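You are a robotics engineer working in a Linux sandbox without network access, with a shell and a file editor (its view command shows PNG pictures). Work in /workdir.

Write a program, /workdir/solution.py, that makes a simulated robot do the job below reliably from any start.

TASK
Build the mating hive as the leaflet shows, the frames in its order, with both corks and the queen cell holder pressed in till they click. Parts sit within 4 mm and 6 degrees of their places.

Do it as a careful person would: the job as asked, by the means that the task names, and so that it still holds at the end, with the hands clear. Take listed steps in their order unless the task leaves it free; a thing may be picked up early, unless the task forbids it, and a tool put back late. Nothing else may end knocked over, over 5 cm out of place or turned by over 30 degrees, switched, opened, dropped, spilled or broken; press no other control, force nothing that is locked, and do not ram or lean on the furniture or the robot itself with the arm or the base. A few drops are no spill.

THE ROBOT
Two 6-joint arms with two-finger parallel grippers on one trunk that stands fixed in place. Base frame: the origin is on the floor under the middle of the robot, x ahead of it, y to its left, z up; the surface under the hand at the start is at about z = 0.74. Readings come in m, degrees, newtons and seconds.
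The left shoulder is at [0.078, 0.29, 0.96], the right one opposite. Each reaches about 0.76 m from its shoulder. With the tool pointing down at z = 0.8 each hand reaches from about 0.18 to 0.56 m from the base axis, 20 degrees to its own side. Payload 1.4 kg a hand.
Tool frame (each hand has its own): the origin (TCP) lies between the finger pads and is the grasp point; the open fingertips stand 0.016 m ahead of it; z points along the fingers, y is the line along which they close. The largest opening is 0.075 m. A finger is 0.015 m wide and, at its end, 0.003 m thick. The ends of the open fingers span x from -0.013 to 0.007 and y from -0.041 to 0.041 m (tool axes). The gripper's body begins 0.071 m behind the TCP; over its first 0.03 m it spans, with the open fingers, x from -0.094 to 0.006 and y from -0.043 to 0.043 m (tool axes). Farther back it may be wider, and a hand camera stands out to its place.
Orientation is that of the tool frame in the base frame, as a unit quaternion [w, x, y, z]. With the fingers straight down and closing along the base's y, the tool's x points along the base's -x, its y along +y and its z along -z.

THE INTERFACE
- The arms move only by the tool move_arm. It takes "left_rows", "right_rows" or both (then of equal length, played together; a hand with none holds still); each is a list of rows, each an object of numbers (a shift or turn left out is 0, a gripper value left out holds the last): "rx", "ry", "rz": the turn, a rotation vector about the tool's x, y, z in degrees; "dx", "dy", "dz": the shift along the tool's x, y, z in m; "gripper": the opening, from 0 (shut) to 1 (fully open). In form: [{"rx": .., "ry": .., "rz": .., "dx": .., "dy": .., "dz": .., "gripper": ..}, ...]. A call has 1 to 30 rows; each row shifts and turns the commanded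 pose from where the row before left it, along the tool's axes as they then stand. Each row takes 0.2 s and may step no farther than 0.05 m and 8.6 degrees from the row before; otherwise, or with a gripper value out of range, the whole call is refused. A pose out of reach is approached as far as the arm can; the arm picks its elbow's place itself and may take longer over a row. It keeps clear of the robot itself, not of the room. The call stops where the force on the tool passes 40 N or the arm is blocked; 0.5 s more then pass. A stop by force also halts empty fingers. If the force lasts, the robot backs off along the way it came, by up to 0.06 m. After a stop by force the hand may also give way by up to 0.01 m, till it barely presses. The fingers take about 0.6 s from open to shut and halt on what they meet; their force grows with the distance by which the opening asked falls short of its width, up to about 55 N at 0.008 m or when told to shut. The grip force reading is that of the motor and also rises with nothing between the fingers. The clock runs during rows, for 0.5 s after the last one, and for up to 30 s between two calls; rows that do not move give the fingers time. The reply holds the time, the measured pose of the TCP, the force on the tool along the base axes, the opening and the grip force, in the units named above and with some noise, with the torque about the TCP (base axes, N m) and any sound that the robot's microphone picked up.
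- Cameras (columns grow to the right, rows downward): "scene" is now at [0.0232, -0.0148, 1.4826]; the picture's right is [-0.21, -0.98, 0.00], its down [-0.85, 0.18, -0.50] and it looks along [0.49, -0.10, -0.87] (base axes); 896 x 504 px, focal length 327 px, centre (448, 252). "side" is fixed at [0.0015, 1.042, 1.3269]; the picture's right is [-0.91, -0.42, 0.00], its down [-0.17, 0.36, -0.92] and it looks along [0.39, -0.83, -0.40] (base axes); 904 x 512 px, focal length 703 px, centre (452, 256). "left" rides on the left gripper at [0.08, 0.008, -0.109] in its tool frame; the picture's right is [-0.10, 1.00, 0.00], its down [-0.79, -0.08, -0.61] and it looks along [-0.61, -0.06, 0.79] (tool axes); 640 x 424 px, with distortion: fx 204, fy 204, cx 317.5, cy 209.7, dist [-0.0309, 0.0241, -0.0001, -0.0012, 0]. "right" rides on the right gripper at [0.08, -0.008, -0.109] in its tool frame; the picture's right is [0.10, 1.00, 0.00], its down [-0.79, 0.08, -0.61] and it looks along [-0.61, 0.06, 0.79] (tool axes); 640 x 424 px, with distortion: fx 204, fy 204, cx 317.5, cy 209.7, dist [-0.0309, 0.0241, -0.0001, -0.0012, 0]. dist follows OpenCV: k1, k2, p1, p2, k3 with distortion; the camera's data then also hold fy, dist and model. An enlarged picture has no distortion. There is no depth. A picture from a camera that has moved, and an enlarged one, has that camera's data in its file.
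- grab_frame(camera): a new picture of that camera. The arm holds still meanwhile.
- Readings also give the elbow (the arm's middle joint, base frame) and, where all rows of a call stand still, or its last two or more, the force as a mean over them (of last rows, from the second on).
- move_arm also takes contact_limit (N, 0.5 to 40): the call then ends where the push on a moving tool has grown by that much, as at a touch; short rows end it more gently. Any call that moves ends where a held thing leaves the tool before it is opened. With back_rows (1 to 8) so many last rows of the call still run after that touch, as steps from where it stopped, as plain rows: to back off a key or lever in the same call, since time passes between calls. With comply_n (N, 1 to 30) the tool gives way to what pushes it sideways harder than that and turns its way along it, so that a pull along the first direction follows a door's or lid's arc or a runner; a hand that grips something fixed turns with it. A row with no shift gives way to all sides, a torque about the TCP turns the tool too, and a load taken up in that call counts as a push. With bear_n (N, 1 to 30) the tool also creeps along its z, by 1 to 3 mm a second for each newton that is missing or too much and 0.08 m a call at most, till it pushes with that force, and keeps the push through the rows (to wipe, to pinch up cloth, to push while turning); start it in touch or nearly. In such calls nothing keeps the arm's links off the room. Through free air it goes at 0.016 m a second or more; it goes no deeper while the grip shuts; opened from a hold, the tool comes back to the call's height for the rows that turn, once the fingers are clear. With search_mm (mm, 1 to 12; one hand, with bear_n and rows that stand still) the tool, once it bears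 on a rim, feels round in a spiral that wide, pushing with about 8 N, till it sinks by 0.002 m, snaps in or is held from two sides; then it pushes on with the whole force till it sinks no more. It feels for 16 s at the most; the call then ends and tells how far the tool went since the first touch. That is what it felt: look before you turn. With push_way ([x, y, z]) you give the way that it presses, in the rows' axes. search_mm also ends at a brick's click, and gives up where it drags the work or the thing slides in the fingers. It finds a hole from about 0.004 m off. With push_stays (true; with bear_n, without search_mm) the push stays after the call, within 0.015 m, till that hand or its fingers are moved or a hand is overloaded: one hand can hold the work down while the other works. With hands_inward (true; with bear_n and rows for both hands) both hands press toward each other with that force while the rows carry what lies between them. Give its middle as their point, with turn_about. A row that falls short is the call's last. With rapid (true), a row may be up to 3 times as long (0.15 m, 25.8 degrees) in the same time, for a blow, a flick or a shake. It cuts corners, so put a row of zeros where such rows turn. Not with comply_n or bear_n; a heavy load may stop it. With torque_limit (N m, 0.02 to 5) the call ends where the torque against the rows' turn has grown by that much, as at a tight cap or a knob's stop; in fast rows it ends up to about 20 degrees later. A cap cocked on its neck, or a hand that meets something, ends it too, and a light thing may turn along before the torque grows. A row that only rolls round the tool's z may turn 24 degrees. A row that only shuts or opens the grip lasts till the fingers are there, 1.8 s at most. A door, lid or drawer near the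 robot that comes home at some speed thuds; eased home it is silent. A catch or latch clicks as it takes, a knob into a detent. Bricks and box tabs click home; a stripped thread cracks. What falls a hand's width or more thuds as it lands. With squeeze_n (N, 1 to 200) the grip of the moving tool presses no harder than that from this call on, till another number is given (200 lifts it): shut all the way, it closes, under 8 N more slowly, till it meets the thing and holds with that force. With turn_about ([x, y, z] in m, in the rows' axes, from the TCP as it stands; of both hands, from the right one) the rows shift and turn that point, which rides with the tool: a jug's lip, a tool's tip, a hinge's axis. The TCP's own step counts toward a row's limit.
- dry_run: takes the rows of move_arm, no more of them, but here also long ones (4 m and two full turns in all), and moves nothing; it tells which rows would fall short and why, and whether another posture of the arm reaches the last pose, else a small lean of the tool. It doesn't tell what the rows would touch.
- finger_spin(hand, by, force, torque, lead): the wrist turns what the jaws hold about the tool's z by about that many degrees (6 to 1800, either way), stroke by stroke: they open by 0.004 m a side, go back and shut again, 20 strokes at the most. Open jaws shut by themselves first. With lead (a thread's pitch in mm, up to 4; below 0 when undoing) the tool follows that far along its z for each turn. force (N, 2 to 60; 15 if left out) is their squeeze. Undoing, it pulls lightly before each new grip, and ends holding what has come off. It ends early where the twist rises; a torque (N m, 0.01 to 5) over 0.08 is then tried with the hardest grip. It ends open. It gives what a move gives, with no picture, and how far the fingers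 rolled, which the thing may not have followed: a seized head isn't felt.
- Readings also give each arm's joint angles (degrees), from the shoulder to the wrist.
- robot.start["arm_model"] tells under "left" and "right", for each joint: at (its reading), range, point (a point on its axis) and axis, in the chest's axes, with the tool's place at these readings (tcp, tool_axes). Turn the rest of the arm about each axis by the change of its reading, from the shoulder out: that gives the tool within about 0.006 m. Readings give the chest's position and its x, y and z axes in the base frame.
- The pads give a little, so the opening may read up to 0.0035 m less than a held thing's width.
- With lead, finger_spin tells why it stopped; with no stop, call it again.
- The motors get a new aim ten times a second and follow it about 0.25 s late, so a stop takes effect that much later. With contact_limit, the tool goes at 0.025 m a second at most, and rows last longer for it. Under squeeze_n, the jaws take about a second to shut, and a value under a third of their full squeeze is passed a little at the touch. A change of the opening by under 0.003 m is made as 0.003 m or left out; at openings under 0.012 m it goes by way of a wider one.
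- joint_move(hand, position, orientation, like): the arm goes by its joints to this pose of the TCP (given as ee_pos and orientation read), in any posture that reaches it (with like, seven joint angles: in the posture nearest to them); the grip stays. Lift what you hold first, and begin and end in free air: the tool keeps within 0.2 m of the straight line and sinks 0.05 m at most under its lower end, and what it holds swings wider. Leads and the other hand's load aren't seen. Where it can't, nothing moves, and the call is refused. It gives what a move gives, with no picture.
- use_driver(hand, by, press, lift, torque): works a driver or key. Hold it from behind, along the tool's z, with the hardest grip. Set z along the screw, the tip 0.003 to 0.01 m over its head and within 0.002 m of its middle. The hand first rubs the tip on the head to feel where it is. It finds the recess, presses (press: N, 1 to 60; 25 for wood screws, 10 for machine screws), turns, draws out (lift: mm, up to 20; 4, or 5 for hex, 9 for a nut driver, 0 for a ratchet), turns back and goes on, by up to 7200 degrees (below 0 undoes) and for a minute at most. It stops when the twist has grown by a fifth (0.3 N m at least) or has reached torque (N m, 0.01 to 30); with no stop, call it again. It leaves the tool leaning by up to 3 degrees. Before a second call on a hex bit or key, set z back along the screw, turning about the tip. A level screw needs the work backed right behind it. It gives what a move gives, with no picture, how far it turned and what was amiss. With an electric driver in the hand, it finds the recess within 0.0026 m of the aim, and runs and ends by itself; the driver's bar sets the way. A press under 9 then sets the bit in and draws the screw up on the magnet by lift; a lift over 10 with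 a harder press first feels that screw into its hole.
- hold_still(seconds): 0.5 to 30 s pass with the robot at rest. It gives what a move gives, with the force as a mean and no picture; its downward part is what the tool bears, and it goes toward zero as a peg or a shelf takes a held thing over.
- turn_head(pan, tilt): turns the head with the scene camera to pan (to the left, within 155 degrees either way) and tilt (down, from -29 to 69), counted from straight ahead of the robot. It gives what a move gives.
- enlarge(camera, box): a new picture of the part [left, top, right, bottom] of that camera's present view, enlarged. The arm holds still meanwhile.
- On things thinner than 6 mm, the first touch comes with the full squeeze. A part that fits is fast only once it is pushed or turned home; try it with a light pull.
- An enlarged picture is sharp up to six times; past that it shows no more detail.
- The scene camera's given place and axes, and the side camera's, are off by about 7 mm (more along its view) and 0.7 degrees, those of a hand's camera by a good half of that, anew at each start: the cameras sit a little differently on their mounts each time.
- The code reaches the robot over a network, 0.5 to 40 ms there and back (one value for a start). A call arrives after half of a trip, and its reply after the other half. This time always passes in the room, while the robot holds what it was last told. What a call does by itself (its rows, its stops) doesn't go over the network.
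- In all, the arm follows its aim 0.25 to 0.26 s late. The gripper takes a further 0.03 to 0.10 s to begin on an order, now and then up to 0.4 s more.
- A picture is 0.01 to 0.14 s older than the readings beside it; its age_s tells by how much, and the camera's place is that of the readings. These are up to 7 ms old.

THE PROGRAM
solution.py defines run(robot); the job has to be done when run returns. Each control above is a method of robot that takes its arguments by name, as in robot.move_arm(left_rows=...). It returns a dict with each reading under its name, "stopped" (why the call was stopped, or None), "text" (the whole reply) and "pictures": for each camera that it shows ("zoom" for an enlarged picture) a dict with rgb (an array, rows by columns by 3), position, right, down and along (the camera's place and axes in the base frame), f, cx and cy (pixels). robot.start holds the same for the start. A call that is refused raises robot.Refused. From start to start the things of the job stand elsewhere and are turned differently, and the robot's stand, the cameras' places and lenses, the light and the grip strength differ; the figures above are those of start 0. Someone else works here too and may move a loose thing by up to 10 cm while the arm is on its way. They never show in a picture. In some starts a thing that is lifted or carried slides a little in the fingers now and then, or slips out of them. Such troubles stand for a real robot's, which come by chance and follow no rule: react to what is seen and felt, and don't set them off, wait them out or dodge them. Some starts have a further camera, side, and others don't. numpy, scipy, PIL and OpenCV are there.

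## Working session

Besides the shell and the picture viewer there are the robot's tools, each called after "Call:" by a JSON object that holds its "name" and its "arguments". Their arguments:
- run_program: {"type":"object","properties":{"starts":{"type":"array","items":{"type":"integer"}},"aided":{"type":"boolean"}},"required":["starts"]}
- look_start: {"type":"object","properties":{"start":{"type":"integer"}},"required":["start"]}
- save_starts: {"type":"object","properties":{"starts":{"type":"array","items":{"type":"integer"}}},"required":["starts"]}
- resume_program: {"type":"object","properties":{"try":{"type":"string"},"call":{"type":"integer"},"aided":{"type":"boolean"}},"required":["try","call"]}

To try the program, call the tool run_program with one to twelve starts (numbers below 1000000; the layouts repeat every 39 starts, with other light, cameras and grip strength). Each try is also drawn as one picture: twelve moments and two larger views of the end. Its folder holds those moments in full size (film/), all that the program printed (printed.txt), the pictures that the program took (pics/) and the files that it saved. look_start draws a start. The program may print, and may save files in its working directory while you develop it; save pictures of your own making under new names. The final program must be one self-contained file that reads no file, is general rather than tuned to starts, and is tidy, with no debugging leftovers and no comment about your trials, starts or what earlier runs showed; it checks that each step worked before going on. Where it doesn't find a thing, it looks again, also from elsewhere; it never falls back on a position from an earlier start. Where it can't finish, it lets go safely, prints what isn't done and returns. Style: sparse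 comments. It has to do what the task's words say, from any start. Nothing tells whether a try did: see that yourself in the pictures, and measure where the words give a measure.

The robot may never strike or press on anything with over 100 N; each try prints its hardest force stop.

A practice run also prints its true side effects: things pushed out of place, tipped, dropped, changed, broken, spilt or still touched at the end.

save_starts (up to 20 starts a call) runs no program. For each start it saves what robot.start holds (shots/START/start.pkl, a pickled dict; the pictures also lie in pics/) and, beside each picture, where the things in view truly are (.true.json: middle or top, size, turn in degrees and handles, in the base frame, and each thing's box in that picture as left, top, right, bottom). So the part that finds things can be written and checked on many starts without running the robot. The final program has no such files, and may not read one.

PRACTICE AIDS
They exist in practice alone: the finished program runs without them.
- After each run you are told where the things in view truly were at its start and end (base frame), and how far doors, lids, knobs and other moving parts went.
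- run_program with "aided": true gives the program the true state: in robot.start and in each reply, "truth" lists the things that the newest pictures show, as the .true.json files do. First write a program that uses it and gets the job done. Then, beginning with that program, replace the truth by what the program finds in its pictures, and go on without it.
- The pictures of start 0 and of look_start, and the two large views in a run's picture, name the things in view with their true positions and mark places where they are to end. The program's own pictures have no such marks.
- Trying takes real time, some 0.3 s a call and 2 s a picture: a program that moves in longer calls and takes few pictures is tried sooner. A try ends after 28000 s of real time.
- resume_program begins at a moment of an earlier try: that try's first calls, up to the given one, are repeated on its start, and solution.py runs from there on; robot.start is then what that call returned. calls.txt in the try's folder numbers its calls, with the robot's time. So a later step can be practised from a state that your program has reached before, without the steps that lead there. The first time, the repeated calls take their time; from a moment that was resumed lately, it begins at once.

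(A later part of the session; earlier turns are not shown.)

```bash
cd /workdir && cat src/h_plan.py
```

```text
# ---------------------------------------------------------------- grips and plans

def round_spots(z, width):
    return [((0, 0, z), (np.cos(a), np.sin(a), 0), width, 8, 0) for a in np.arange(6) * np.pi / 6]


def frame_spots(body):
    return ([((x, 0, z), Y, body, 4.5, abs(x) / 60 + (z - 74) / 6) for x in range(-42, 43, 14) for z in (74, 77.5)]
            + [((56 * s, 0, 74), axis, width, 4.5, 2.5) for s in BOTH for axis, width in ((Y, 10), (Z, 12))])


def end_spots(*across):
    return ([((x, 0, 82), Y, 10, 7, abs(x) / 40) for x in (-32, -16, 0, 16, 32)]
            + [((37 * s, 0, z), Y, 10, 7, 1) for s in BOTH for z in (12, 50)] + [((0, -11.5, z), X, 48, 5, 2) for z in (18, 30)]
            + [((x * s, 0, z), X, width, 7, 2) for s in BOTH for x, z, width in across])


SLIDE_SPOTS = ([((0, -11, 54), X, 13.8, 6, 0), ((0, -11, 54), Z, 16, 6, 0.3), ((0, 0, 31), Z, 62, 5, 1.5)]
               + [((0, 0, z), X, 36, 7, 0.8) for z in (12, 26, 40, 54)]
               + [((x, 0, z), Y, 3, 7, 0.3) for x, z in ((0, 9), (9, 12), (-9, 12), (10, 30), (-10, 30))])

# Where a part can be pinched: the point, the line of closing, the width, the room left beside each finger and a cost.
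SPOTS = {
    'side wall': ([((28 * k, 0, 83), Y, 10, 7, abs(k) * 0.5) for k in range(-3, 4)]
                  + [((28 * k, 0, z), X, 16.4, 3.3, 1.5 + abs(k) * 0.4 + (z - 85) / 3) for k in range(-3, 4) for z in (85, 86.5, 88)]
                  + [((103 * s, 0, 50), Y, 10, 7, 2) for s in BOTH] + [((x, 0, 11), Y, 10, 7, 1) for x in (-50, 0, 50)]),
    'entrance wall': end_spots((30.25, 4, 34.5)), 'vent wall': end_spots((29.25, 27, 36.5)),
    'entrance slide': SLIDE_SPOTS, 'vent slide': SLIDE_SPOTS, 'feeder': frame_spots(20),
    **dict.fromkeys(('honey frame', 'dark frame', 'wax frame', 'dummy'), frame_spots(15)),
    'crown board': [((42 * s, 0, 22), (np.cos(a), np.sin(a), 0), 18, 8, 2 * np.sin(a) ** 2) for s in BOTH for a in np.arange(6) * np.pi / 6],
    'cork': round_spots(14, 24) + [((0, 0, 10.4), Z, 20.8, 8, 1)], 'holder': round_spots(8.5, 21.6),
    'roof': [((x, 0, 62), Y, 20, 9, abs(x) / 30) for x in range(-60, 61, 20)],
}
# Where a thing can be pinched only to drag it.
HANDLES = {'roof': [((x * s, 0, 62), Y, 20, 9, 0) for x in (100, 135) for s in BOTH],
           'hive': [((123 * s, 55 * t, z), X, 26, 9, z / 30) for s in BOTH for t in BOTH for z in (65, 90, 114)],
           'rack': [((57 * s, 36 * k, 75), X, 10, 7, 0) for s in BOTH for k in (-3.9, -3, -1, 1, 3, 3.9)],
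           'stand': [((70 * s, y, 22), Y, 23.6, 7, 0) for s in BOTH for y in (50, 98)],
           'tray': [((x, 0, 22), Y, width, 7, 0) for x, width in ((-92.5, 44), (40.5, 18), (94.5, 18))]}
WEIGHT = {'side wall': 1.0, 'entrance wall': 0.5, 'vent wall': 0.5, 'crown board': 0.9, 'roof': 2.0, **dict.fromkeys(BAR_PAINT, 0.4)}
SMALL = ('entrance slide', 'vent slide', 'cork', 'holder')
STAND_OFF = 35


class Holds:
    """Ways to hold a part: tool poses in its frame, widths, openings that clear it, costs, and the poses before the fingers shut."""

    def __init__(self, G, width, opening, cost, A=None):
        self.G, self.width, self.opening, self.cost = np.asarray(G), np.asarray(width), np.asarray(opening), np.asarray(cost, float)
        self.A = self.G if A is None else np.asarray(A)

    def __len__(self):
        return len(self.cost)

    def __getitem__(self, i):
        return Holds(self.G[i], self.width[i], self.opening[i], self.cost[i], self.A[i])

    def askew(self):
        return Holds(self.A, self.width, self.opening, self.cost)

    def plus(self, cost):
        """Those that stay possible with an added cost, the cheapest first."""
        total = self.cost + cost
        return Holds(self.G, self.width, self.opening, total, self.A)[np.argsort(total)[:np.isfinite(total).sum()]]


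def squared(name, G, hold):
    """The tool's pose G in a part's frame, once the fingers have centred the part and turned it square to them."""
    y = unit(G[:3, 1] * (1, 1, 0)) if name in ROUND and abs(hold.G[2, 1]) < 0.5 else hold.G[:3, 1]
    return tool_pose(G[:3, 3] + y * ((hold.G[:3, 3] - G[:3, 3]) @ y), G[:3, 2] - y * (G[:3, 2] @ y), y)


def pinch(point, axis):
    return tool_pose(np.array(point) * MM, -Z if axis[2] == 0 else Y, np.array(axis))


@functools.cache
def grips(name, dragging=False):
    shape, rows = SHAPES[name], []
    for point, axis, width, room, cost in SPOTS.get(name, []) + HANDLES.get(name, []) * dragging:
        first = pinch(point, axis)
        manners = [(4, room, 0), (8.5, room, 0.4), (12, room, 0.7)] + [(13.5, 3.5, 2)] * (name in SMALL)
        for flip, angle, (depth, room, fine) in itertools.product((0, 180), range(0, 360, 15), manners):
            rows.append((first @ turn(Y, angle) @ turn(Z, flip) @ at(0, 0, -depth), width * MM, (width + 2 * room) * MM, cost + fine))
    holds = Holds(*zip(*rows))
    pts = np.hstack([FINE.at(holds.G, holds.width + 3 * MM), FINE.at(holds.G, holds.opening), FINE.at(holds.G @ at(0, 0, -15), holds.opening)])
    near = np.all((pts > shape.low - MM) & (pts < shape.high + MM), -1)
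    hit = np.zeros(near.shape, bool)
    hit[near] = np.min([s.depth(pts[near]) for s in shape.hard], 0) < 0.9 * MM
    return holds[~hit.any(1)]


@functools.cache
def rough_grips(name, count=16000):
    """The grips, and others that are askew to the part, so that it turns as the fingers shut."""
    rng, pts, true = np.random.default_rng(0), SHAPES[name].pts, grips(name)
    rows = list(zip(true.G, true.width, true.opening, true.cost, true.G))
    if name not in SMALL:
        for (G, width, opening, cost, _), lean in itertools.product(list(rows), (-7, -3.5, 3.5, 7)):
            rows.append((G, width, opening + 2 * MM, cost + abs(lean) / 3, G @ at(0, 0, 4) @ turn(X, lean) @ at(0, 0, -4)))
    for k in rng.integers(len(SPOTS[name]), size=count * (name in SMALL)):
        point, axis, width, _, cost = SPOTS[name][k]
        angle, twist, lean, depth = rng.uniform((0, -45, -25, 4), (360, 45, 25, 13))
        G = pinch(point, axis) @ turn(Y, angle) @ turn(Z, twist + 180 * rng.integers(2)) @ turn(X, lean) @ at(0, 0, -depth)
        x, y, z = carry(inv(G), pts).T / MM
        within = (z < 18) & (x < 8) & (x > z - 25)
        y, skew = y[within], np.hypot(twist, lean)
        if len(y) and np.ptp(y) < min(width + 3 + 0.6 * skew, 63) and not (name == 'holder' and pts[within, 2].min() < -9 * MM):
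            G = G @ at(0, (y.min() + y.max()) / 2)
            rows.append((G, width * MM, min(np.ptp(y) + 13, 75) * MM, cost + 1 + (skew / 22) ** 2 + depth / 10, G))
    return Holds(*zip(*rows))


@functools.cache
def pushes(name):
    """Poses of the shut fingers with their tips on the top of a part."""
    return Holds(*zip(*[(pose(Z * SHAPES[name].high[2], turn(Z, yaw) @ turn(Y, 180 + lean)) @ at(0, 0, -16), 0, 0, abs(lean) / 5)
                        for yaw in range(0, 360, 15) for lean in (-30, -20, -10, 0, 10, 20, 30)]))


@functools.cache
def outline(name):
    return dots(SHAPES[name], 12, 0)[0]


@functools.cache
def stations():
    """Poses in mid air at which a part may pass from hand to hand."""
    rng = np.random.default_rng(0)
    n = 3000
    S = np.tile(np.eye(4), (n, 1, 1))
    lean = Rotation.from_rotvec(rng.standard_normal((n, 3)) * rng.choice([0.15, 0.5, 2], (n, 1)))
    S[:, :3, :3] = (lean * Rotation.from_rotvec(np.outer(rng.uniform(0, 2 * np.pi, n), Z))).as_matrix()
    S[:, :3, 3] = rng.uniform((0.28, -0.12, 0.92), (0.48, 0.12, 1.08), (n, 3))
    return S


class Plan:
    """The next thing to do with a part: the hold to take on it, and then where to bring it."""

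    def __init__(self, cost=np.inf, chain=None, hold=None, kind=None, S=None, taker=None, take=None, end=None):
        self.cost, self.chain, self.hold, self.kind, self.S, self.taker, self.take = cost, chain, hold, kind, S, taker, take
        self.end, self.then = end, None


def cheapest(plans):
    return min(plans, key=lambda p: p.cost, default=Plan())


def some_of(holds, count):
    """A mixed choice of the better holds."""
    return holds[np.argsort(holds.cost + RNG.uniform(0, 2, len(holds)))[:count]]


class Planner:
    """Finds a way to bring a part to one of its places, directly, from hand to hand or by way of the table."""

    def __init__(self, chains, room, name, places, way_in, top):
        self.chains, self.room, self.name, self.places, self.way_in, self.top = chains, room, name, np.array(places), way_in, top

    def strain(self, chain, holds, S, way):
        """The joints along a way and at the stand-off, and the cost of reach and weight, for pairs of holds and poses."""
        T = S @ holds.G
        Ts = np.stack([T, T @ at(0, 0, -STAND_OFF / 2), T @ at(0, 0, -STAND_OFF)] + [pose(d) @ T for d in way], 1)
        q, room = chain.solve(Ts)
        q, room = q.reshape(len(T), -1, 6), room.reshape(len(T), -1).min(1)
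        lever = (S[:, :3, :3] @ (SHAPES[self.name].centre - holds.G[:, :3, 3])[..., None])[..., 0]
        twist = np.abs(np.sum(np.cross(lever, Z) * T[:, :3, 1], 1)) * WEIGHT.get(self.name, 0)
        cost = 0.25 * (16 - room).clip(0) ** 2 / 12 + twist / 0.03 + 1.2 * (1 + T[:, 2, 2])
        return q, np.where((room > 3) & (np.abs(q - q[:, :1]).max((1, 2)) < 60), cost, np.inf)

    def rate(self, chain, holds, poses, way):
        """The cost of each hold (rows) on the part at each pose (columns)."""
        i, j = np.indices((len(holds), len(poses))).reshape(2, -1)
        if not len(i):
            return np.zeros((len(holds), len(poses)))
        q, cost = self.strain(chain, holds[i], poses[j], way)
        for grade, fine in ((0, np.inf), (1, 1.0)):
            left = np.flatnonzero(np.isfinite(cost))
            for k in range(q.shape[1]):
                good = self.room.clear(chain, q[left, k], (holds.opening if k < 3 else holds.width)[i[left]], grade)
                cost[left[~good]] += fine
                left = left[good]
        left = np.flatnonzero(np.isfinite(cost))
        T = poses[j[left]] @ holds.G[i[left]]
        eyes = eyes_of(T @ at(0, 0, -STAND_OFF))
        cost[left] += 2.0 * ~self.room.shows(eyes, T[:, :3, 3]) + 8.0 * (eyes[:, 2] < T[:, 2, 3] + 0.01)
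        return cost.reshape(len(holds), -1)

    def placing(self, chain, holds):
        return self.rate(chain, holds, self.places, self.way_in) + 24 * np.linalg.norm(self.places[:, 2, :2], axis=1)

    def direct(self, chain, holds):
        if not len(holds):
            return Plan()
        cost = holds.cost[:, None] + self.placing(chain, holds)
        i, j = np.unravel_index(cost.argmin(), cost.shape)
        return Plan(cost[i, j], chain, holds[i], 'place', self.places[j])

    def hand_over(self, giver, gives, taker, takes, enough=5):
        marks = np.array([(0, 0, 5), (-44, 0, -100), (-44, 0, -140), (75, 0, -120), (-45, 0, -50)]) * MM, np.array([7, 48, 34, 24, 26]) * MM
        gives, takes = some_of(gives, 500), some_of(takes, 800)
        i, j = np.nonzero(apart(placed(gives.G, marks[0])[:, None], marks[1], placed(takes.G, marks[0])[None], marks[1]) > 0)
        plans = []
        for k in np.argsort(gives.cost[i] + takes.cost[j])[:1500]:
            give, take = gives[i[k]], takes[j[k]]
            for hull, share in ((COARSE, 0.15), (FINE, 0.3)):
                a, b = [hull.at([h.G, h.G @ at(0, 0, -22)], h.opening).reshape(-1, 3) for h in (give, take)]
                spare = apart(a, np.tile(share * hull.size, 2), b, np.tile(share * hull.size, 2)) / MM
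                if spare < 2:
                    break
            else:
                plans.append(self.meet(giver, give, taker, take))
                plans[-1].cost += max(0, 10 - spare) / 4
                if sum(np.isfinite(p.cost) for p in plans) >= enough or len(plans) > 10 * enough:
                    break
        return cheapest(plans)

    def meet(self, giver, give, taker, take):
        S = stations() @ pose(-SHAPES[self.name].centre)
        qs, cost = [], 4 + give.cost + take.cost + (1 - S[:, 2, 2]) * WEIGHT.get(self.name, 0)
        for chain, hold in ((giver, give), (taker, take)):
            q, c = self.strain(chain, hold[None], S, ())
            qs.append(q)
            cost = cost + 0.5 * c
        k = np.argsort(cost)[:30]
        k = k[np.isfinite(cost[k])]
        for chain, hold, q in zip((giver, taker), (give, take), qs):
            k = k[self.room.clear(chain, q[k, 0], hold.opening, 3, carry(inv(hold.G), outline(self.name)))]
            k = k[self.room.clear(chain, q[k, 2], hold.opening, 3)]
        if len(k):
            (a, ra), (b, rb) = balls(giver, qs[0][k, 0], give.opening), balls(taker, qs[1][k, 0], take.opening)
            k = k[np.minimum(apart(a[:, :13], ra[:13], b, rb), apart(a, ra, b[:, :13], rb[:13])) > 0.03]
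        return Plan(cost[k[0]], giver, give, 'hand over', S[k[0]], taker, take) if len(k) else Plan()

    def by_table(self, starts, ends, rest, later=None):
        """A spot to set the part down at, from which it is easily taken with one of the end holds, also in a later room."""
        taker, up = later or self, [0.03 * Z]
        S = np.array([pose((*RNG.uniform((0.245, -0.55), (0.55, 0.45)), TABLE_Z), turn(Z, RNG.uniform(0, 360))) @ rest for _ in range(5000)])
        for some in (outline(self.name)[::10], outline(self.name)):
            pts = placed(S, some)
            S = S[self.room.bare(pts) & taker.room.bare(pts) & np.all(pts[..., :2] @ self.top[:, :2].T + self.top[:, 2] < 0, (1, 2))]
        S = S[np.argsort(np.abs(S[:, 1, 3] + 0.05) + RNG.uniform(0, 0.5, len(S)))[:400]]
        starts, ends = [{c: some_of(h, n) for c, h in some.items()} for some, n in ((starts, 30), (ends, 250 if later else 40))]
        before = {c: h.cost[:, None] + self.rate(c, h, S, up) for c, h in starts.items()}
        usable = np.flatnonzero(np.any([np.isfinite(cost).any(0) for cost in before.values()], 0))[:120]
        ease = np.zeros((2, len(S)))
        ease[:, usable] = [np.exp(-h.cost[:, None] - taker.rate(c, h, S[usable], up)).sum(0) for c, h in ends.items()]
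        after = -np.log(ease + 0.01).sum(0) if later else 1 - np.log(ease.sum(0) + 1e-99)
        after[ease.sum(0) == 0] = np.inf
        plans = []
        for chain, cost in before.items():
            if cost.size:
                i, j = np.unravel_index((cost + after).argmin(), cost.shape)
                plans.append(Plan(5 + 2 * ('wall' in self.name) + cost[i, j] + after[j], chain, starts[chain][i], 'set down', S[j]))
        return cheapest(plans)

    def aside(self, starts, T, later):
        """A plan to set the part down, as it lies at T, where it is easy to take."""
        rest = lying(SHAPES[self.name], T[2, :3])
        ends = later.ends() if self.name in PRESSED else dict.fromkeys(self.chains, grips(self.name))
        return self.by_table(starts, {c: h[h.G[:, :3, 2] @ rest[2, :3] < -0.4] for c, h in ends.items()}, rest, later)

    def ends(self):
        every = grips(self.name)
        return {c: every.plus(self.placing(c, every).min(1)) for c in self.chains}

    def picks(self, T, way_out, every=None):
        every = every or grips(self.name)
        return {c: every.plus(self.rate(c, every.askew(), T[None], way_out)[:, 0]) for c in self.chains}

    def hardship(self, poses, holds=None):
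        """How hard the part is to take at each pose, with any hold or with those listed by arm; beyond reach it keeps rising."""
        if holds is None:
            every = grips(self.name, True)
            every = every[every.G[:, :3, 2] @ poses[0, 2, :3] < -0.3]
            holds = dict.fromkeys(self.chains, every[np.random.default_rng(0).permutation(len(every))[:250]])
        holds = {c: h for c, h in holds.items() if len(h)}
        spare = np.max([[c.solve(S @ h.G)[1].max() for S in poses] for c, h in holds.items()], 0)
        far = 120 * (np.min([np.linalg.norm(poses[:, :3, 3] - arm_base(c.hand), axis=1) for c in holds], 0) - 0.55).clip(0)
        cost = 30 - spare.clip(max=15) / 4
        best = np.argsort(cost + far, kind='stable')[:120]
        for c, h in holds.items():
            cost[best] = np.minimum(cost[best], (h.cost[:, None] + self.rate(c, h, poses[best], [0.03 * Z])).min(0))
        return cost + far

    def plan(self, starts):
        """The best plan that begins with one of these holds, listed by arm."""
        best = cheapest(self.direct(c, h[:150]) for c, h in starts.items())
        least = min((h.cost[0] for h in starts.values() if len(h)), default=np.inf)
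        if best.cost <= least + 5:
            return best
        every, ends = grips(self.name), self.ends()
        other = dict(zip(self.chains, self.chains[::-1]))
        plans = [best]
        if 'slide' not in self.name:
            plans += [self.by_table(starts, ends, group[0].T) for group in rests(self.name)]
        if self.name not in PRESSED + ('roof',) and (self.name != 'crown board' or not np.isfinite(cheapest(plans).cost)):
            plans += [self.hand_over(c, h, other[c], ends[other[c]]) for c, h in starts.items()]
        if self.name != 'roof' and not np.isfinite(cheapest(plans).cost):
            for c, holds in starts.items():
                plans += self.there_and_back(c, holds, other[c], every, ends[c])
        best = cheapest(plans)
        last = best.then or best
        if last.kind == 'hand over':
            last.then = self.direct(last.taker, last.take[None])
        return best

    def there_and_back(self, chain, holds, helper, every, ends):
        plans = []
        order = np.argsort(every.cost + RNG.uniform(0, 1.5, len(every)))
        for k in order[:60 if len(holds) and len(ends) else 0]:
            first = self.hand_over(chain, holds[:40], helper, every[[k]], 1)
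            if np.isfinite(first.cost):
                first.then = self.hand_over(helper, every[[k]], chain, ends[:60], 1)
                first.cost += first.then.cost
                plans += [first] * int(np.isfinite(first.cost))
            if len(plans) > 3:
                break
        return plans


class Slider(Planner):
    """Finds a way to drag or push a thing over the table."""

    def __init__(self, chains, world, thing):
        super().__init__(chains, world.room([thing]), thing.name, [], [], world.top())
        self.thing, self.whole = thing, world.room()

    def moved(self, shifts, angles):
        S = np.tile(self.thing.T, (len(angles), 1, 1))
        R, centre = Rotation.from_rotvec(np.outer(angles, Z)).as_matrix(), self.thing.centre
        S[:, :3, :3], S[:, :3, 3] = R @ S[0, :3, :3], centre + shifts + R @ (S[0, :3, 3] - centre)
        return S

    def risk(self, S):
        """The cost of running the thing into others or near the table's edge."""
        pts = placed(S, outline(self.name))
        height = self.room.height[tuple(self.room.cell(pts).T)].T
        crowded = np.mean((height > 0) - 0.8 * (height > 5000) + (self.room.ahead(pts) < 0.01), 1)
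        over = np.max(S[:, :2, 3] @ self.top[:, :2].T + self.top[:, 2], 1) + 0.3 * self.thing.shape.radius
        return 60 * crowded + 200 * over.clip(0)

    def drag(self, chain, judge):
        holds = some_of(self.picks(self.thing.T, [], rough_grips(self.name, 80000) if self.name in SMALL else grips(self.name, True))[chain], 16)
        if not len(holds):
            return Plan()
        shifts = RNG.normal(0, 0.035, (900, 3)) * RNG.choice([1, 2], (900, 1)) * (1, 1, 0) - 0.03 * X
        angles = RNG.normal(0, 1, 900) * RNG.choice([0, 0.06, 0.35], 900)
        S, half = self.moved(shifts, angles), self.moved(shifts / 2, angles / 2)
        cost = holds.cost[:, None] + 0.2 * (self.rate(chain, holds, S, []) + self.rate(chain, holds, half, []))
        total = 0.2 * cost.min(0) + np.maximum(self.risk(S), self.risk(half)) + 10 * np.linalg.norm(shifts, axis=1) + np.abs(angles)
        k = np.flatnonzero(np.isfinite(total))
        total[k] += judge(S[k]) if len(k) else 0
        k = total.argmin()
        hold = holds[cost[:, k].argmin()]
        return Plan(total[k], chain, hold, 'drag', S[k], end=S[k] @ hold.G)

    def push(self, chain, judge, high):
        """A push with the fingertips at some height (mm) over the table."""
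        thing, n = self.thing, 1500
        solid = Room([thing]).height > 10 * high
        soft = cv2.GaussianBlur(solid.astype(np.float32), (0, 0), 2 if self.name in SMALL else 6)
        rim = np.argwhere(~solid & (soft > 0.4))
        rim = rim[np.linalg.norm(rim * MM + Room.LOW - arm_base(chain.hand)[:2], axis=1) < 0.76]
        if not len(rim):
            return Plan()
        rim = RNG.choice(rim, n)
        inward = np.dstack(np.gradient(soft))[tuple(rim.T)] @ (1, 1j)
        inward /= np.abs(inward)
        touch, way = (rim * MM + Room.LOW) @ (1, 1j), inward * np.exp(1j * RNG.uniform(-0.6, 0.6, n))

        # Plane vectors are complex numbers here. The thing slides and turns under a tip that doesn't slip.
        spread, wanted = 0.8 * thing.shape.radius, RNG.uniform(0.015, 0.13, n)
        shift, angle, travel = np.zeros(n, complex), np.zeros(n), np.zeros(n)
        for _ in range(65):
            lever = 1j * (touch - complex(*thing.centre[:2])) * np.exp(1j * angle) / spread
            force = way - lever * (lever * way.conj()).real / (1 + np.abs(lever) ** 2)
            step = 2 * MM * (travel < wanted) * (np.abs(np.angle(force / inward / np.exp(1j * angle))) < 0.6)
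            shift, angle, travel = shift + force * step, angle + (lever * force.conj()).real / spread * step, travel + step
        shift, touch, inward, way = [np.column_stack([c.real, c.imag, np.zeros(n)]) for c in (shift, touch, inward, way)]
        S = self.moved(shift, angle)
        cost = np.where(travel > 0.01, self.risk(S) + 10 * travel + judge(S), np.inf)
        for k in np.argsort(cost)[:np.isfinite(cost).sum()]:
            for spare in np.array((7,) if self.name in SMALL else (7, 12, 17, 24)) * MM:
                d = way[k] * (travel[k] + spare)
                T = self.poke(chain, touch[k] - spare * way[k] + Z * (TABLE_Z + (high + 1) * MM), d)
                if T is not None:
                    return Plan(cost[k], chain, Holds(inv(thing.T) @ T, 0, 0, 0), 'push', S[k], end=shifted(T, d))
        return Plan()

    def poke(self, chain, tip, d):
        """A pose of the shut fingers with their tip at a point, from which they can travel by d."""
        lean = np.cross(unit(tip - arm_base(chain.hand)), Z) * RNG.uniform(-0.3, 1.1, (250, 1)) + RNG.normal(0, 0.3, (250, 3))
        T = np.tile(np.eye(4), (250, 1, 1))
        T[:, :3, :3] = (Rotation.from_rotvec(lean) * Rotation.from_rotvec(np.outer(RNG.uniform(0, 2 * np.pi, 250), Z))).as_matrix() * (-1, 1, -1)
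        T[:, :3, 3], back = tip - 0.016 * T[:, :3, 2], -0.01 * unit(d)
        for shift, room, grade in ((0 * d, self.whole, 0), (d, self.room, 0), (d / 2, self.room, 0), (back, self.whole, 0), (back + 0.04 * Z, self.whole, 1)):
            q, spare = chain.solve(pose(shift) @ T)
            T = T[spare > 4][room.clear(chain, q[spare > 4], 0, grade)]
            if not len(T):
                return None
        return T[T[:, 2, 2].argmin()]

    def best(self, hardship, gain):
        """The best way that makes the thing less hard to deal with, by gain at least."""
        def judge(S):
            hard = hardship(S)
            return np.where(hard < hardship(self.thing.T[None])[0] - gain, hard, np.inf)

        plan = cheapest(self.drag(chain, judge) for chain in self.chains)
        levels = (5,) if self.name in SMALL else (10, 62) if self.name == 'roof' else (10,)
        return plan if np.isfinite(plan.cost) else cheapest(self.push(chain, judge, high) for chain in self.chains for high in levels)
```

```bash
cd /workdir && cat src/a_kin.py | sed -n 1,206p; cat t_dry.py; cat t_look.py; cat lg.sh par.sh
```

```text
"""Builds the mating hive: finds the parts by fitting their shapes to the pictures and sets them in by sight and feel."""
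import collections
import contextlib
import functools
import itertools

import cv2
import numpy as np
from scipy import ndimage
from scipy.optimize import linear_sum_assignment
from scipy.spatial import ConvexHull
from scipy.spatial.transform import Rotation

MM = 1e-3
X, Y, Z = np.eye(3)
HANDS = ('left', 'right')
SIDE = {'left': 1.0, 'right': -1.0}
RNG = np.random.default_rng(0)


# ---------------------------------------------------------------- poses

def unit(v):
    v = np.asarray(v, float)
    return v / max(np.linalg.norm(v), 1e-12)


def rot(vec):
    return cv2.Rodrigues(np.asarray(vec, float).reshape(3, 1))[0]


def rotvec(R):
    return Rotation.from_matrix(R[:3, :3]).as_rotvec()


def pose(p=(0, 0, 0), R=None):
    T = np.eye(4)
    T[:3, 3] = p
    if R is not None:
        T[:3, :3] = R[:3, :3]
    return T


def at(x=0.0, y=0.0, z=0.0):
    """A shift given in millimetres."""
    return pose((x * MM, y * MM, z * MM))


def turn(axis, degrees):
    return pose(R=rot(unit(axis) * np.radians(degrees)))


def inv(T):
    return pose(-T[:3, :3].T @ T[:3, 3], T[:3, :3].T)


def carry(T, pts):
    return np.asarray(pts) @ T[:3, :3].T + T[:3, 3]


def shifted(T, d):
    return pose(T[:3, 3] + d, T)


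def yaw_of(T):
    return np.degrees(np.arctan2(T[1, 0], T[0, 0]))


def gap(A, B):
    """Distance (m) and angle (degrees) between two poses."""
    c = (np.sum(A[:3, :3] * B[:3, :3]) - 1) / 2
    return np.linalg.norm(A[:3, 3] - B[:3, 3]), np.degrees(np.arccos(np.clip(c, -1, 1)))


def blend(A, B, s):
    return pose(A[:3, 3] * (1 - s) + B[:3, 3] * s, A[:3, :3] @ rot(s * rotvec(inv(A) @ B)))


def tool_pose(p, z, y):
    z = unit(z)
    y = unit(y - z * np.dot(y, z))
    return pose(p, np.column_stack([np.cross(y, z), y, z]))


# ---------------------------------------------------------------- arms

UPPER, FORE, BEND, LINK = 0.264, 0.25224, np.radians(13.76), 0.074
WRIST = np.array([0.044, 0.0, 0.1663])
SHOULDER_Z = 0.96
Q_LOW = np.array([-148.0, -88, 2, -88, 2, -118])
Q_HIGH = np.array([173.0, 118, 175, 88, 178, 118])


def arm_base(hand):
    return np.array([0.06, 0.3 * SIDE[hand], SHOULDER_Z])


def arm_chain(hand, q):
    """Tool poses and the joints' points and axes for joint angles q (n by 6, degrees)."""
    a = np.radians(np.atleast_2d(q))
    m = SIDE[hand]
    az = -m * a[:, 0]
    e = np.stack([np.cos(az), np.sin(az), 0 * az], 1)
    s = np.stack([-np.sin(az), np.cos(az), 0 * az], 1)

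    def lean(t):
        return e * np.sin(t)[:, None] + Z * np.cos(t)[:, None]

    shoulder = arm_base(hand) + 0.02 * e
    elbow = shoulder + UPPER * lean(a[:, 1])
    pitch = elbow + FORE * lean(a[:, 1] + a[:, 2] - BEND)
    link = lean(a[:, 1] + a[:, 2] + a[:, 3])
    wrist = pitch + LINK * link
    swing = (m * (a[:, 4] - np.pi / 2))[:, None]
    z = link * np.cos(swing) + s * np.sin(swing)
    y0 = s * np.cos(swing) - link * np.sin(swing)
    x0 = np.cross(y0, z)
    roll = (-m * a[:, 5])[:, None]
    x = x0 * np.cos(roll) + y0 * np.sin(roll)
    T = np.tile(np.eye(4), (len(a), 1, 1))
    T[:, :3, 0], T[:, :3, 1], T[:, :3, 2] = x, np.cross(z, x), z
    T[:, :3, 3] = wrist + T[:, :3, :3] @ WRIST
    points = np.stack([arm_base(hand) + 0 * e, shoulder, elbow, pitch, wrist, wrist], 1)
    axes = np.stack([-m * Z + 0 * e, s, s, s, -m * x0, -m * z], 1)
    return T, points, axes


def arm_solve(hand, T):
    """Joint angles for tool poses T (n by 4 by 4), and the reach that is left (mm)."""
    T = np.asarray(T).reshape(-1, 4, 4)
    m = SIDE[hand]
    w = T[:, :3, 3] - T[:, :3, :3] @ WRIST - arm_base(hand)
    az = np.arctan2(w[:, 1], w[:, 0])
    e = np.stack([np.cos(az), np.sin(az), 0 * az], 1)
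    s = np.stack([-np.sin(az), np.cos(az), 0 * az], 1)
    z = T[:, :3, 2]
    swing = np.arcsin(np.clip(np.sum(z * s, 1), -1, 1))
    total = np.arctan2(np.sum(z * e, 1), z[:, 2]) % (2 * np.pi)
    link = e * np.sin(total)[:, None] + Z * np.cos(total)[:, None]
    r = np.hypot(w[:, 0], w[:, 1]) - 0.02 - LINK * np.sin(total)
    h = w[:, 2] - LINK * np.cos(total)
    span = np.hypot(r, h)
    bend = np.arccos(np.clip((span ** 2 - UPPER ** 2 - FORE ** 2) / (2 * UPPER * FORE), -1, 1))
    q2 = np.arctan2(r, h) - np.arctan2(FORE * np.sin(bend), UPPER + FORE * np.cos(bend))
    y0 = s * np.cos(swing)[:, None] - link * np.sin(swing)[:, None]
    x = T[:, :3, 0]
    roll = np.arctan2(np.sum(x * y0, 1), np.sum(x * np.cross(y0, z), 1))
    q = np.degrees(np.stack([-m * az, q2, bend + BEND, total - q2 - bend - BEND, m * swing + np.pi / 2, -m * roll], 1))
    return q, (UPPER + FORE - span) / MM


class Chain:
    """An arm's kinematics, with what pictures have shown of its errors: joint offsets, joint play, a shift and a drift."""

    SPREAD = np.repeat([2.2, 0.4, 0.008, 0.0015], [6, 6, 3, 3])
    FADES = np.repeat([False, True, False, True], [6, 6, 3, 3])

    def __init__(self, hand):
        self.hand = hand
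        self.error, self.doubt = np.zeros(18), np.diag(self.SPREAD ** 2)

    @property
    def offset(self):
        return self.error[:6] + self.error[6:12]

    @property
    def shift(self):
        return self.error[12:15] + self.error[15:]

    def forward(self, q):
        """True tool poses and joint points for joint readings."""
        T, points, _ = arm_chain(self.hand, q + self.offset)
        T[:, :3, 3] += self.shift
        return T, points + self.shift

    def solve(self, T):
        """Joint readings for true tool poses, and the room left to the limits (below 0: out of reach)."""
        q, spare = arm_solve(self.hand, pose(-self.shift) @ np.asarray(T))
        q = q - self.offset
        bend = np.radians(q[:, 2]) - BEND
        stretch = np.sign(bend) * (1 - np.cos(bend / 2)) * (UPPER + FORE) / MM
        return q, np.min([np.minimum(q - Q_LOW, Q_HIGH - q).min(1), spare + 2, stretch], 0)

    def effect(self, q):
        """How the errors shift and turn the tool."""
        T, points, axes = [a[0] for a in arm_chain(self.hand, q + self.offset)]
        J = np.radians(np.hstack([np.cross(axes, T[:3, 3] - points), axes]).T)
        return np.hstack([J, J, np.eye(6, 3), np.eye(6, 3)])

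    def travel(self, degrees):
        keep = np.where(self.FADES, np.exp(-degrees / 60), 1)
        self.error = keep * self.error
        self.doubt = self.doubt * np.outer(keep, keep) + np.diag(self.SPREAD ** 2 * (1 - keep ** 2 + 0.04 * self.FADES))

    def ways(self, q):
        H = self.effect(q)
        return np.linalg.cholesky(H @ self.doubt @ H.T)

    def learn(self, q, T, doubt):
        """Takes in that the tool is truly at T, give or take doubt."""
        H = self.effect(q)
        K = self.doubt @ H.T @ np.linalg.inv(H @ self.doubt @ H.T)
        for _ in range(3):
            now = self.forward(q)[0][0]
            self.error = self.error + K @ np.r_[T[:3, 3] - now[:3, 3], rotvec(T @ inv(now))]
        self.doubt = self.doubt - K @ H @ self.doubt + K @ doubt @ K.T
"""t_dry.py starts [first last] : kinematic run of the executor on saved worlds"""
exec(open('t_plan.py').read().split("if __name__")[0])
import traceback
class R:
    start=pickle.load(open('shots/3/start.pkl','rb')); Refused=KeyboardInterrupt
ST={'calls':0,'pics':0}
def play(self,qs,extra=(STILL,),**o):
    ST['calls']+=(len(qs)+len(extra)+29)//30
    if len(qs): self.aim=self.q=bent(qs[-1])
    for e in extra:
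        if 'gripper' in e: self.width=max(e['gripper']*0.075,getattr(self,'expect',0) if e['gripper']==0 and self.opening or self.load is not None else 0)
    if o: self.aim=self.q=self.solve(shifted(self.T,-0.01*Z))[0][0]
    self.update(); self.clicked|=bool(o)
Arm.play=play
def look(self,arm,pts,target=None,*a,**k):
    ST['pics']+=1
    return {t:(1,100) for t in self.world.things}
Hands.look=look
def overview(self,*a):
    for a in self.arms: self.park(a)
Hands.overview=overview; World.review=lambda *a:None
def scan(self,names):
    for t in self.world.things: t.sure=True
Builder.scan=scan
_co=Builder.close_on
def close_on(self,arm,part,hold,*a,**k):
    arm.expect=hold.width; return _co(self,arm,part,hold,*a,**k)
Builder.close_on=close_on
Handler.see_part=lambda s,a,p,*k:setattr(p,"sure",True)
_pl=Planner.plan;OUT=[]
def plan(self,*a,**k):
    global name
    name=self.name; p=_pl(self,*a,**k)
    if 'easy' not in [f.name for f in traceback.extract_stack()]: OUT.append(desc(p))
    return p
Planner.plan=plan
_fe=Builder.fetch
def fetch(self,part,p):
    OUT.append('FETCH %s %s->%s %s h%.1f'%(part.name,(part.centre[:2]*1e3).round(),(p.S[:2,3]*1e3).round(),desc(p),p.hold.cost)); return _fe(self,part,p)
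Builder.fetch=fetch
_be=Slider.best
def best(s,*a):
    p=_be(s,*a);OUT.append(str(p.kind));return p
Slider.best=best
_sh=Builder.shove
def shove(self,t,h,g):
    T=t.T;r=_sh(self,t,h,g)
    OUT.append('SHOVE %s %s %s %+.0fdeg %.1f>%.1f'%(t.name,(T[:2,3]*1e3).round(),((t.T-T)[:2,3]*1e3).round(),np.degrees(rotvec(t.T@inv(T))[2]),h(T[None])[0],h(t.T[None])[0]) if r else 'noshove %s'%t.name);return r
Builder.shove=shove
_ro=route;RT=[]
def route(*a):
    t=time.time();r=_ro(*a);RT.append((time.time()-t,len(r)));return r
def mk(s):
    b=Builder(R); b.world=mkworld(s)
    for a in b.arms: a.q=a.aim=PARKED; a.update()
    return b
if __name__=='__main__':
  for s in map(int,sys.argv[1].split(',')):
    b=mk(s);hive=b.world["hive"];print('== start',s,hive.T[:2,3].round(3))
    for k,(nm,P) in [(-1,('prepare',None))]+list(enumerate(STEPS)):
        t0=time.time();OUT.clear();ST.update(calls=0,pics=0);err=''
        if k>=0 and not [t for t in b.world.things if t.name==nm and not t.home]: continue
        try:
            if len(sys.argv)>2 and k>=0 and not int(sys.argv[2])<=k<=int(sys.argv[3]): raise KeyError
            b.step(nm,P) if k>=0 else b.prepare()
        except (Snag,KeyError) as e:
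            err='FAIL %s @%s'%(e,[f.name for f in traceback.extract_tb(e.__traceback__)][2:]) if isinstance(e,Snag) else None
            part=k>=0 and (next((a.load for a in b.arms if a.load),None) or [t for t in b.world.things if t.name==nm and not t.home][0])
            for a in b.arms: a.load=None; a.q=a.aim=PARKED; a.update()
            if part: part.T=hive.T@P;part.base=hive;part.home=True
        if k==18 and "m" in os.environ: print(__import__("resource").getrusage(0).ru_maxrss>>10,"MB")
        if err or err=='' and ('v' in os.environ or any(o[:5] in('FETCH','SHOVE') for o in OUT)): print('%-14s'%nm,' > '.join(OUT),ST['calls'],ST['pics'],'%.0fs'%(time.time()-t0),err,flush=True)
exec(open('dev2.py').read())
zs=open('z_debug.py').read()
exec(zs[zs.index('def d6'):zs.index('def wrap')]);exec(zs[zs.index('def restore'):zs.index('def load(')])
class R:
    start=pickle.load(open('shots/3/start.pkl','rb'))
def getlook(path,after=False):
    d=pickle.load(open(path,'rb'));b=Builder(R);restore(b,d['after' if after else 'st'])
    pic={**d['pic'],'rgb':cv2.imdecode(d['pic']['rgb'],1)}
    arm=b.arms[HANDS.index(d['args'][0])];v=View(pic);v.T=arm.T@arm.eye
    return b,arm,v,d
def L(run,n,after=True): return getlook('runs/%s/l%04d.pkl'%(run,n),after)
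def crop(rgb,x,y,w,h,k=4): return cv2.resize(rgb[y:y+h,x:x+w],None,fx=k,fy=k,interpolation=cv2.INTER_CUBIC)
#!/bin/bash
# lg.sh run [from to] : summary, or details between call numbers
if [ -z "$2" ]; then grep -E 'STEP|SNAG|DEBUGERR|REVIEW|INSERTED|STOPPED|TEXT|SKIPPED|END|NOTE|BEAR|FAILED|Error' runs/$1/log.txt | sed -E 's/np.float64//g; s/([0-9]\.[0-9]{4})[0-9]+/\1/g; s/array//g' | cut -c1-${W:-170}
else awk -v a=$2 -v b=$3 '$1>=a && $1<=b' runs/$1/log.txt | sed -E 's/ +/ /g; s/\[ /[/g; s/ \]/]/g; s/-0\. /0 /g; s/-0\.\]/0]/g; s/\. / /g; s/ [0-9.]+s$//' | cut -c1-${W:-170}; fi
#!/bin/bash
# par.sh script listA listB [args]
s=$1;a=$2;b=$3;shift 3
OMP_NUM_THREADS=1 python3 $s $a "$@" > /tmp/a.txt 2>&1 & OMP_NUM_THREADS=1 python3 $s $b "$@" > /tmp/b.txt 2>&1; wait; cat /tmp/a.txt /tmp/b.txt | sed -E 's/ +/ /g; s/\[ /[/g; s/\. / /g; s/\.\]/]/g'
```

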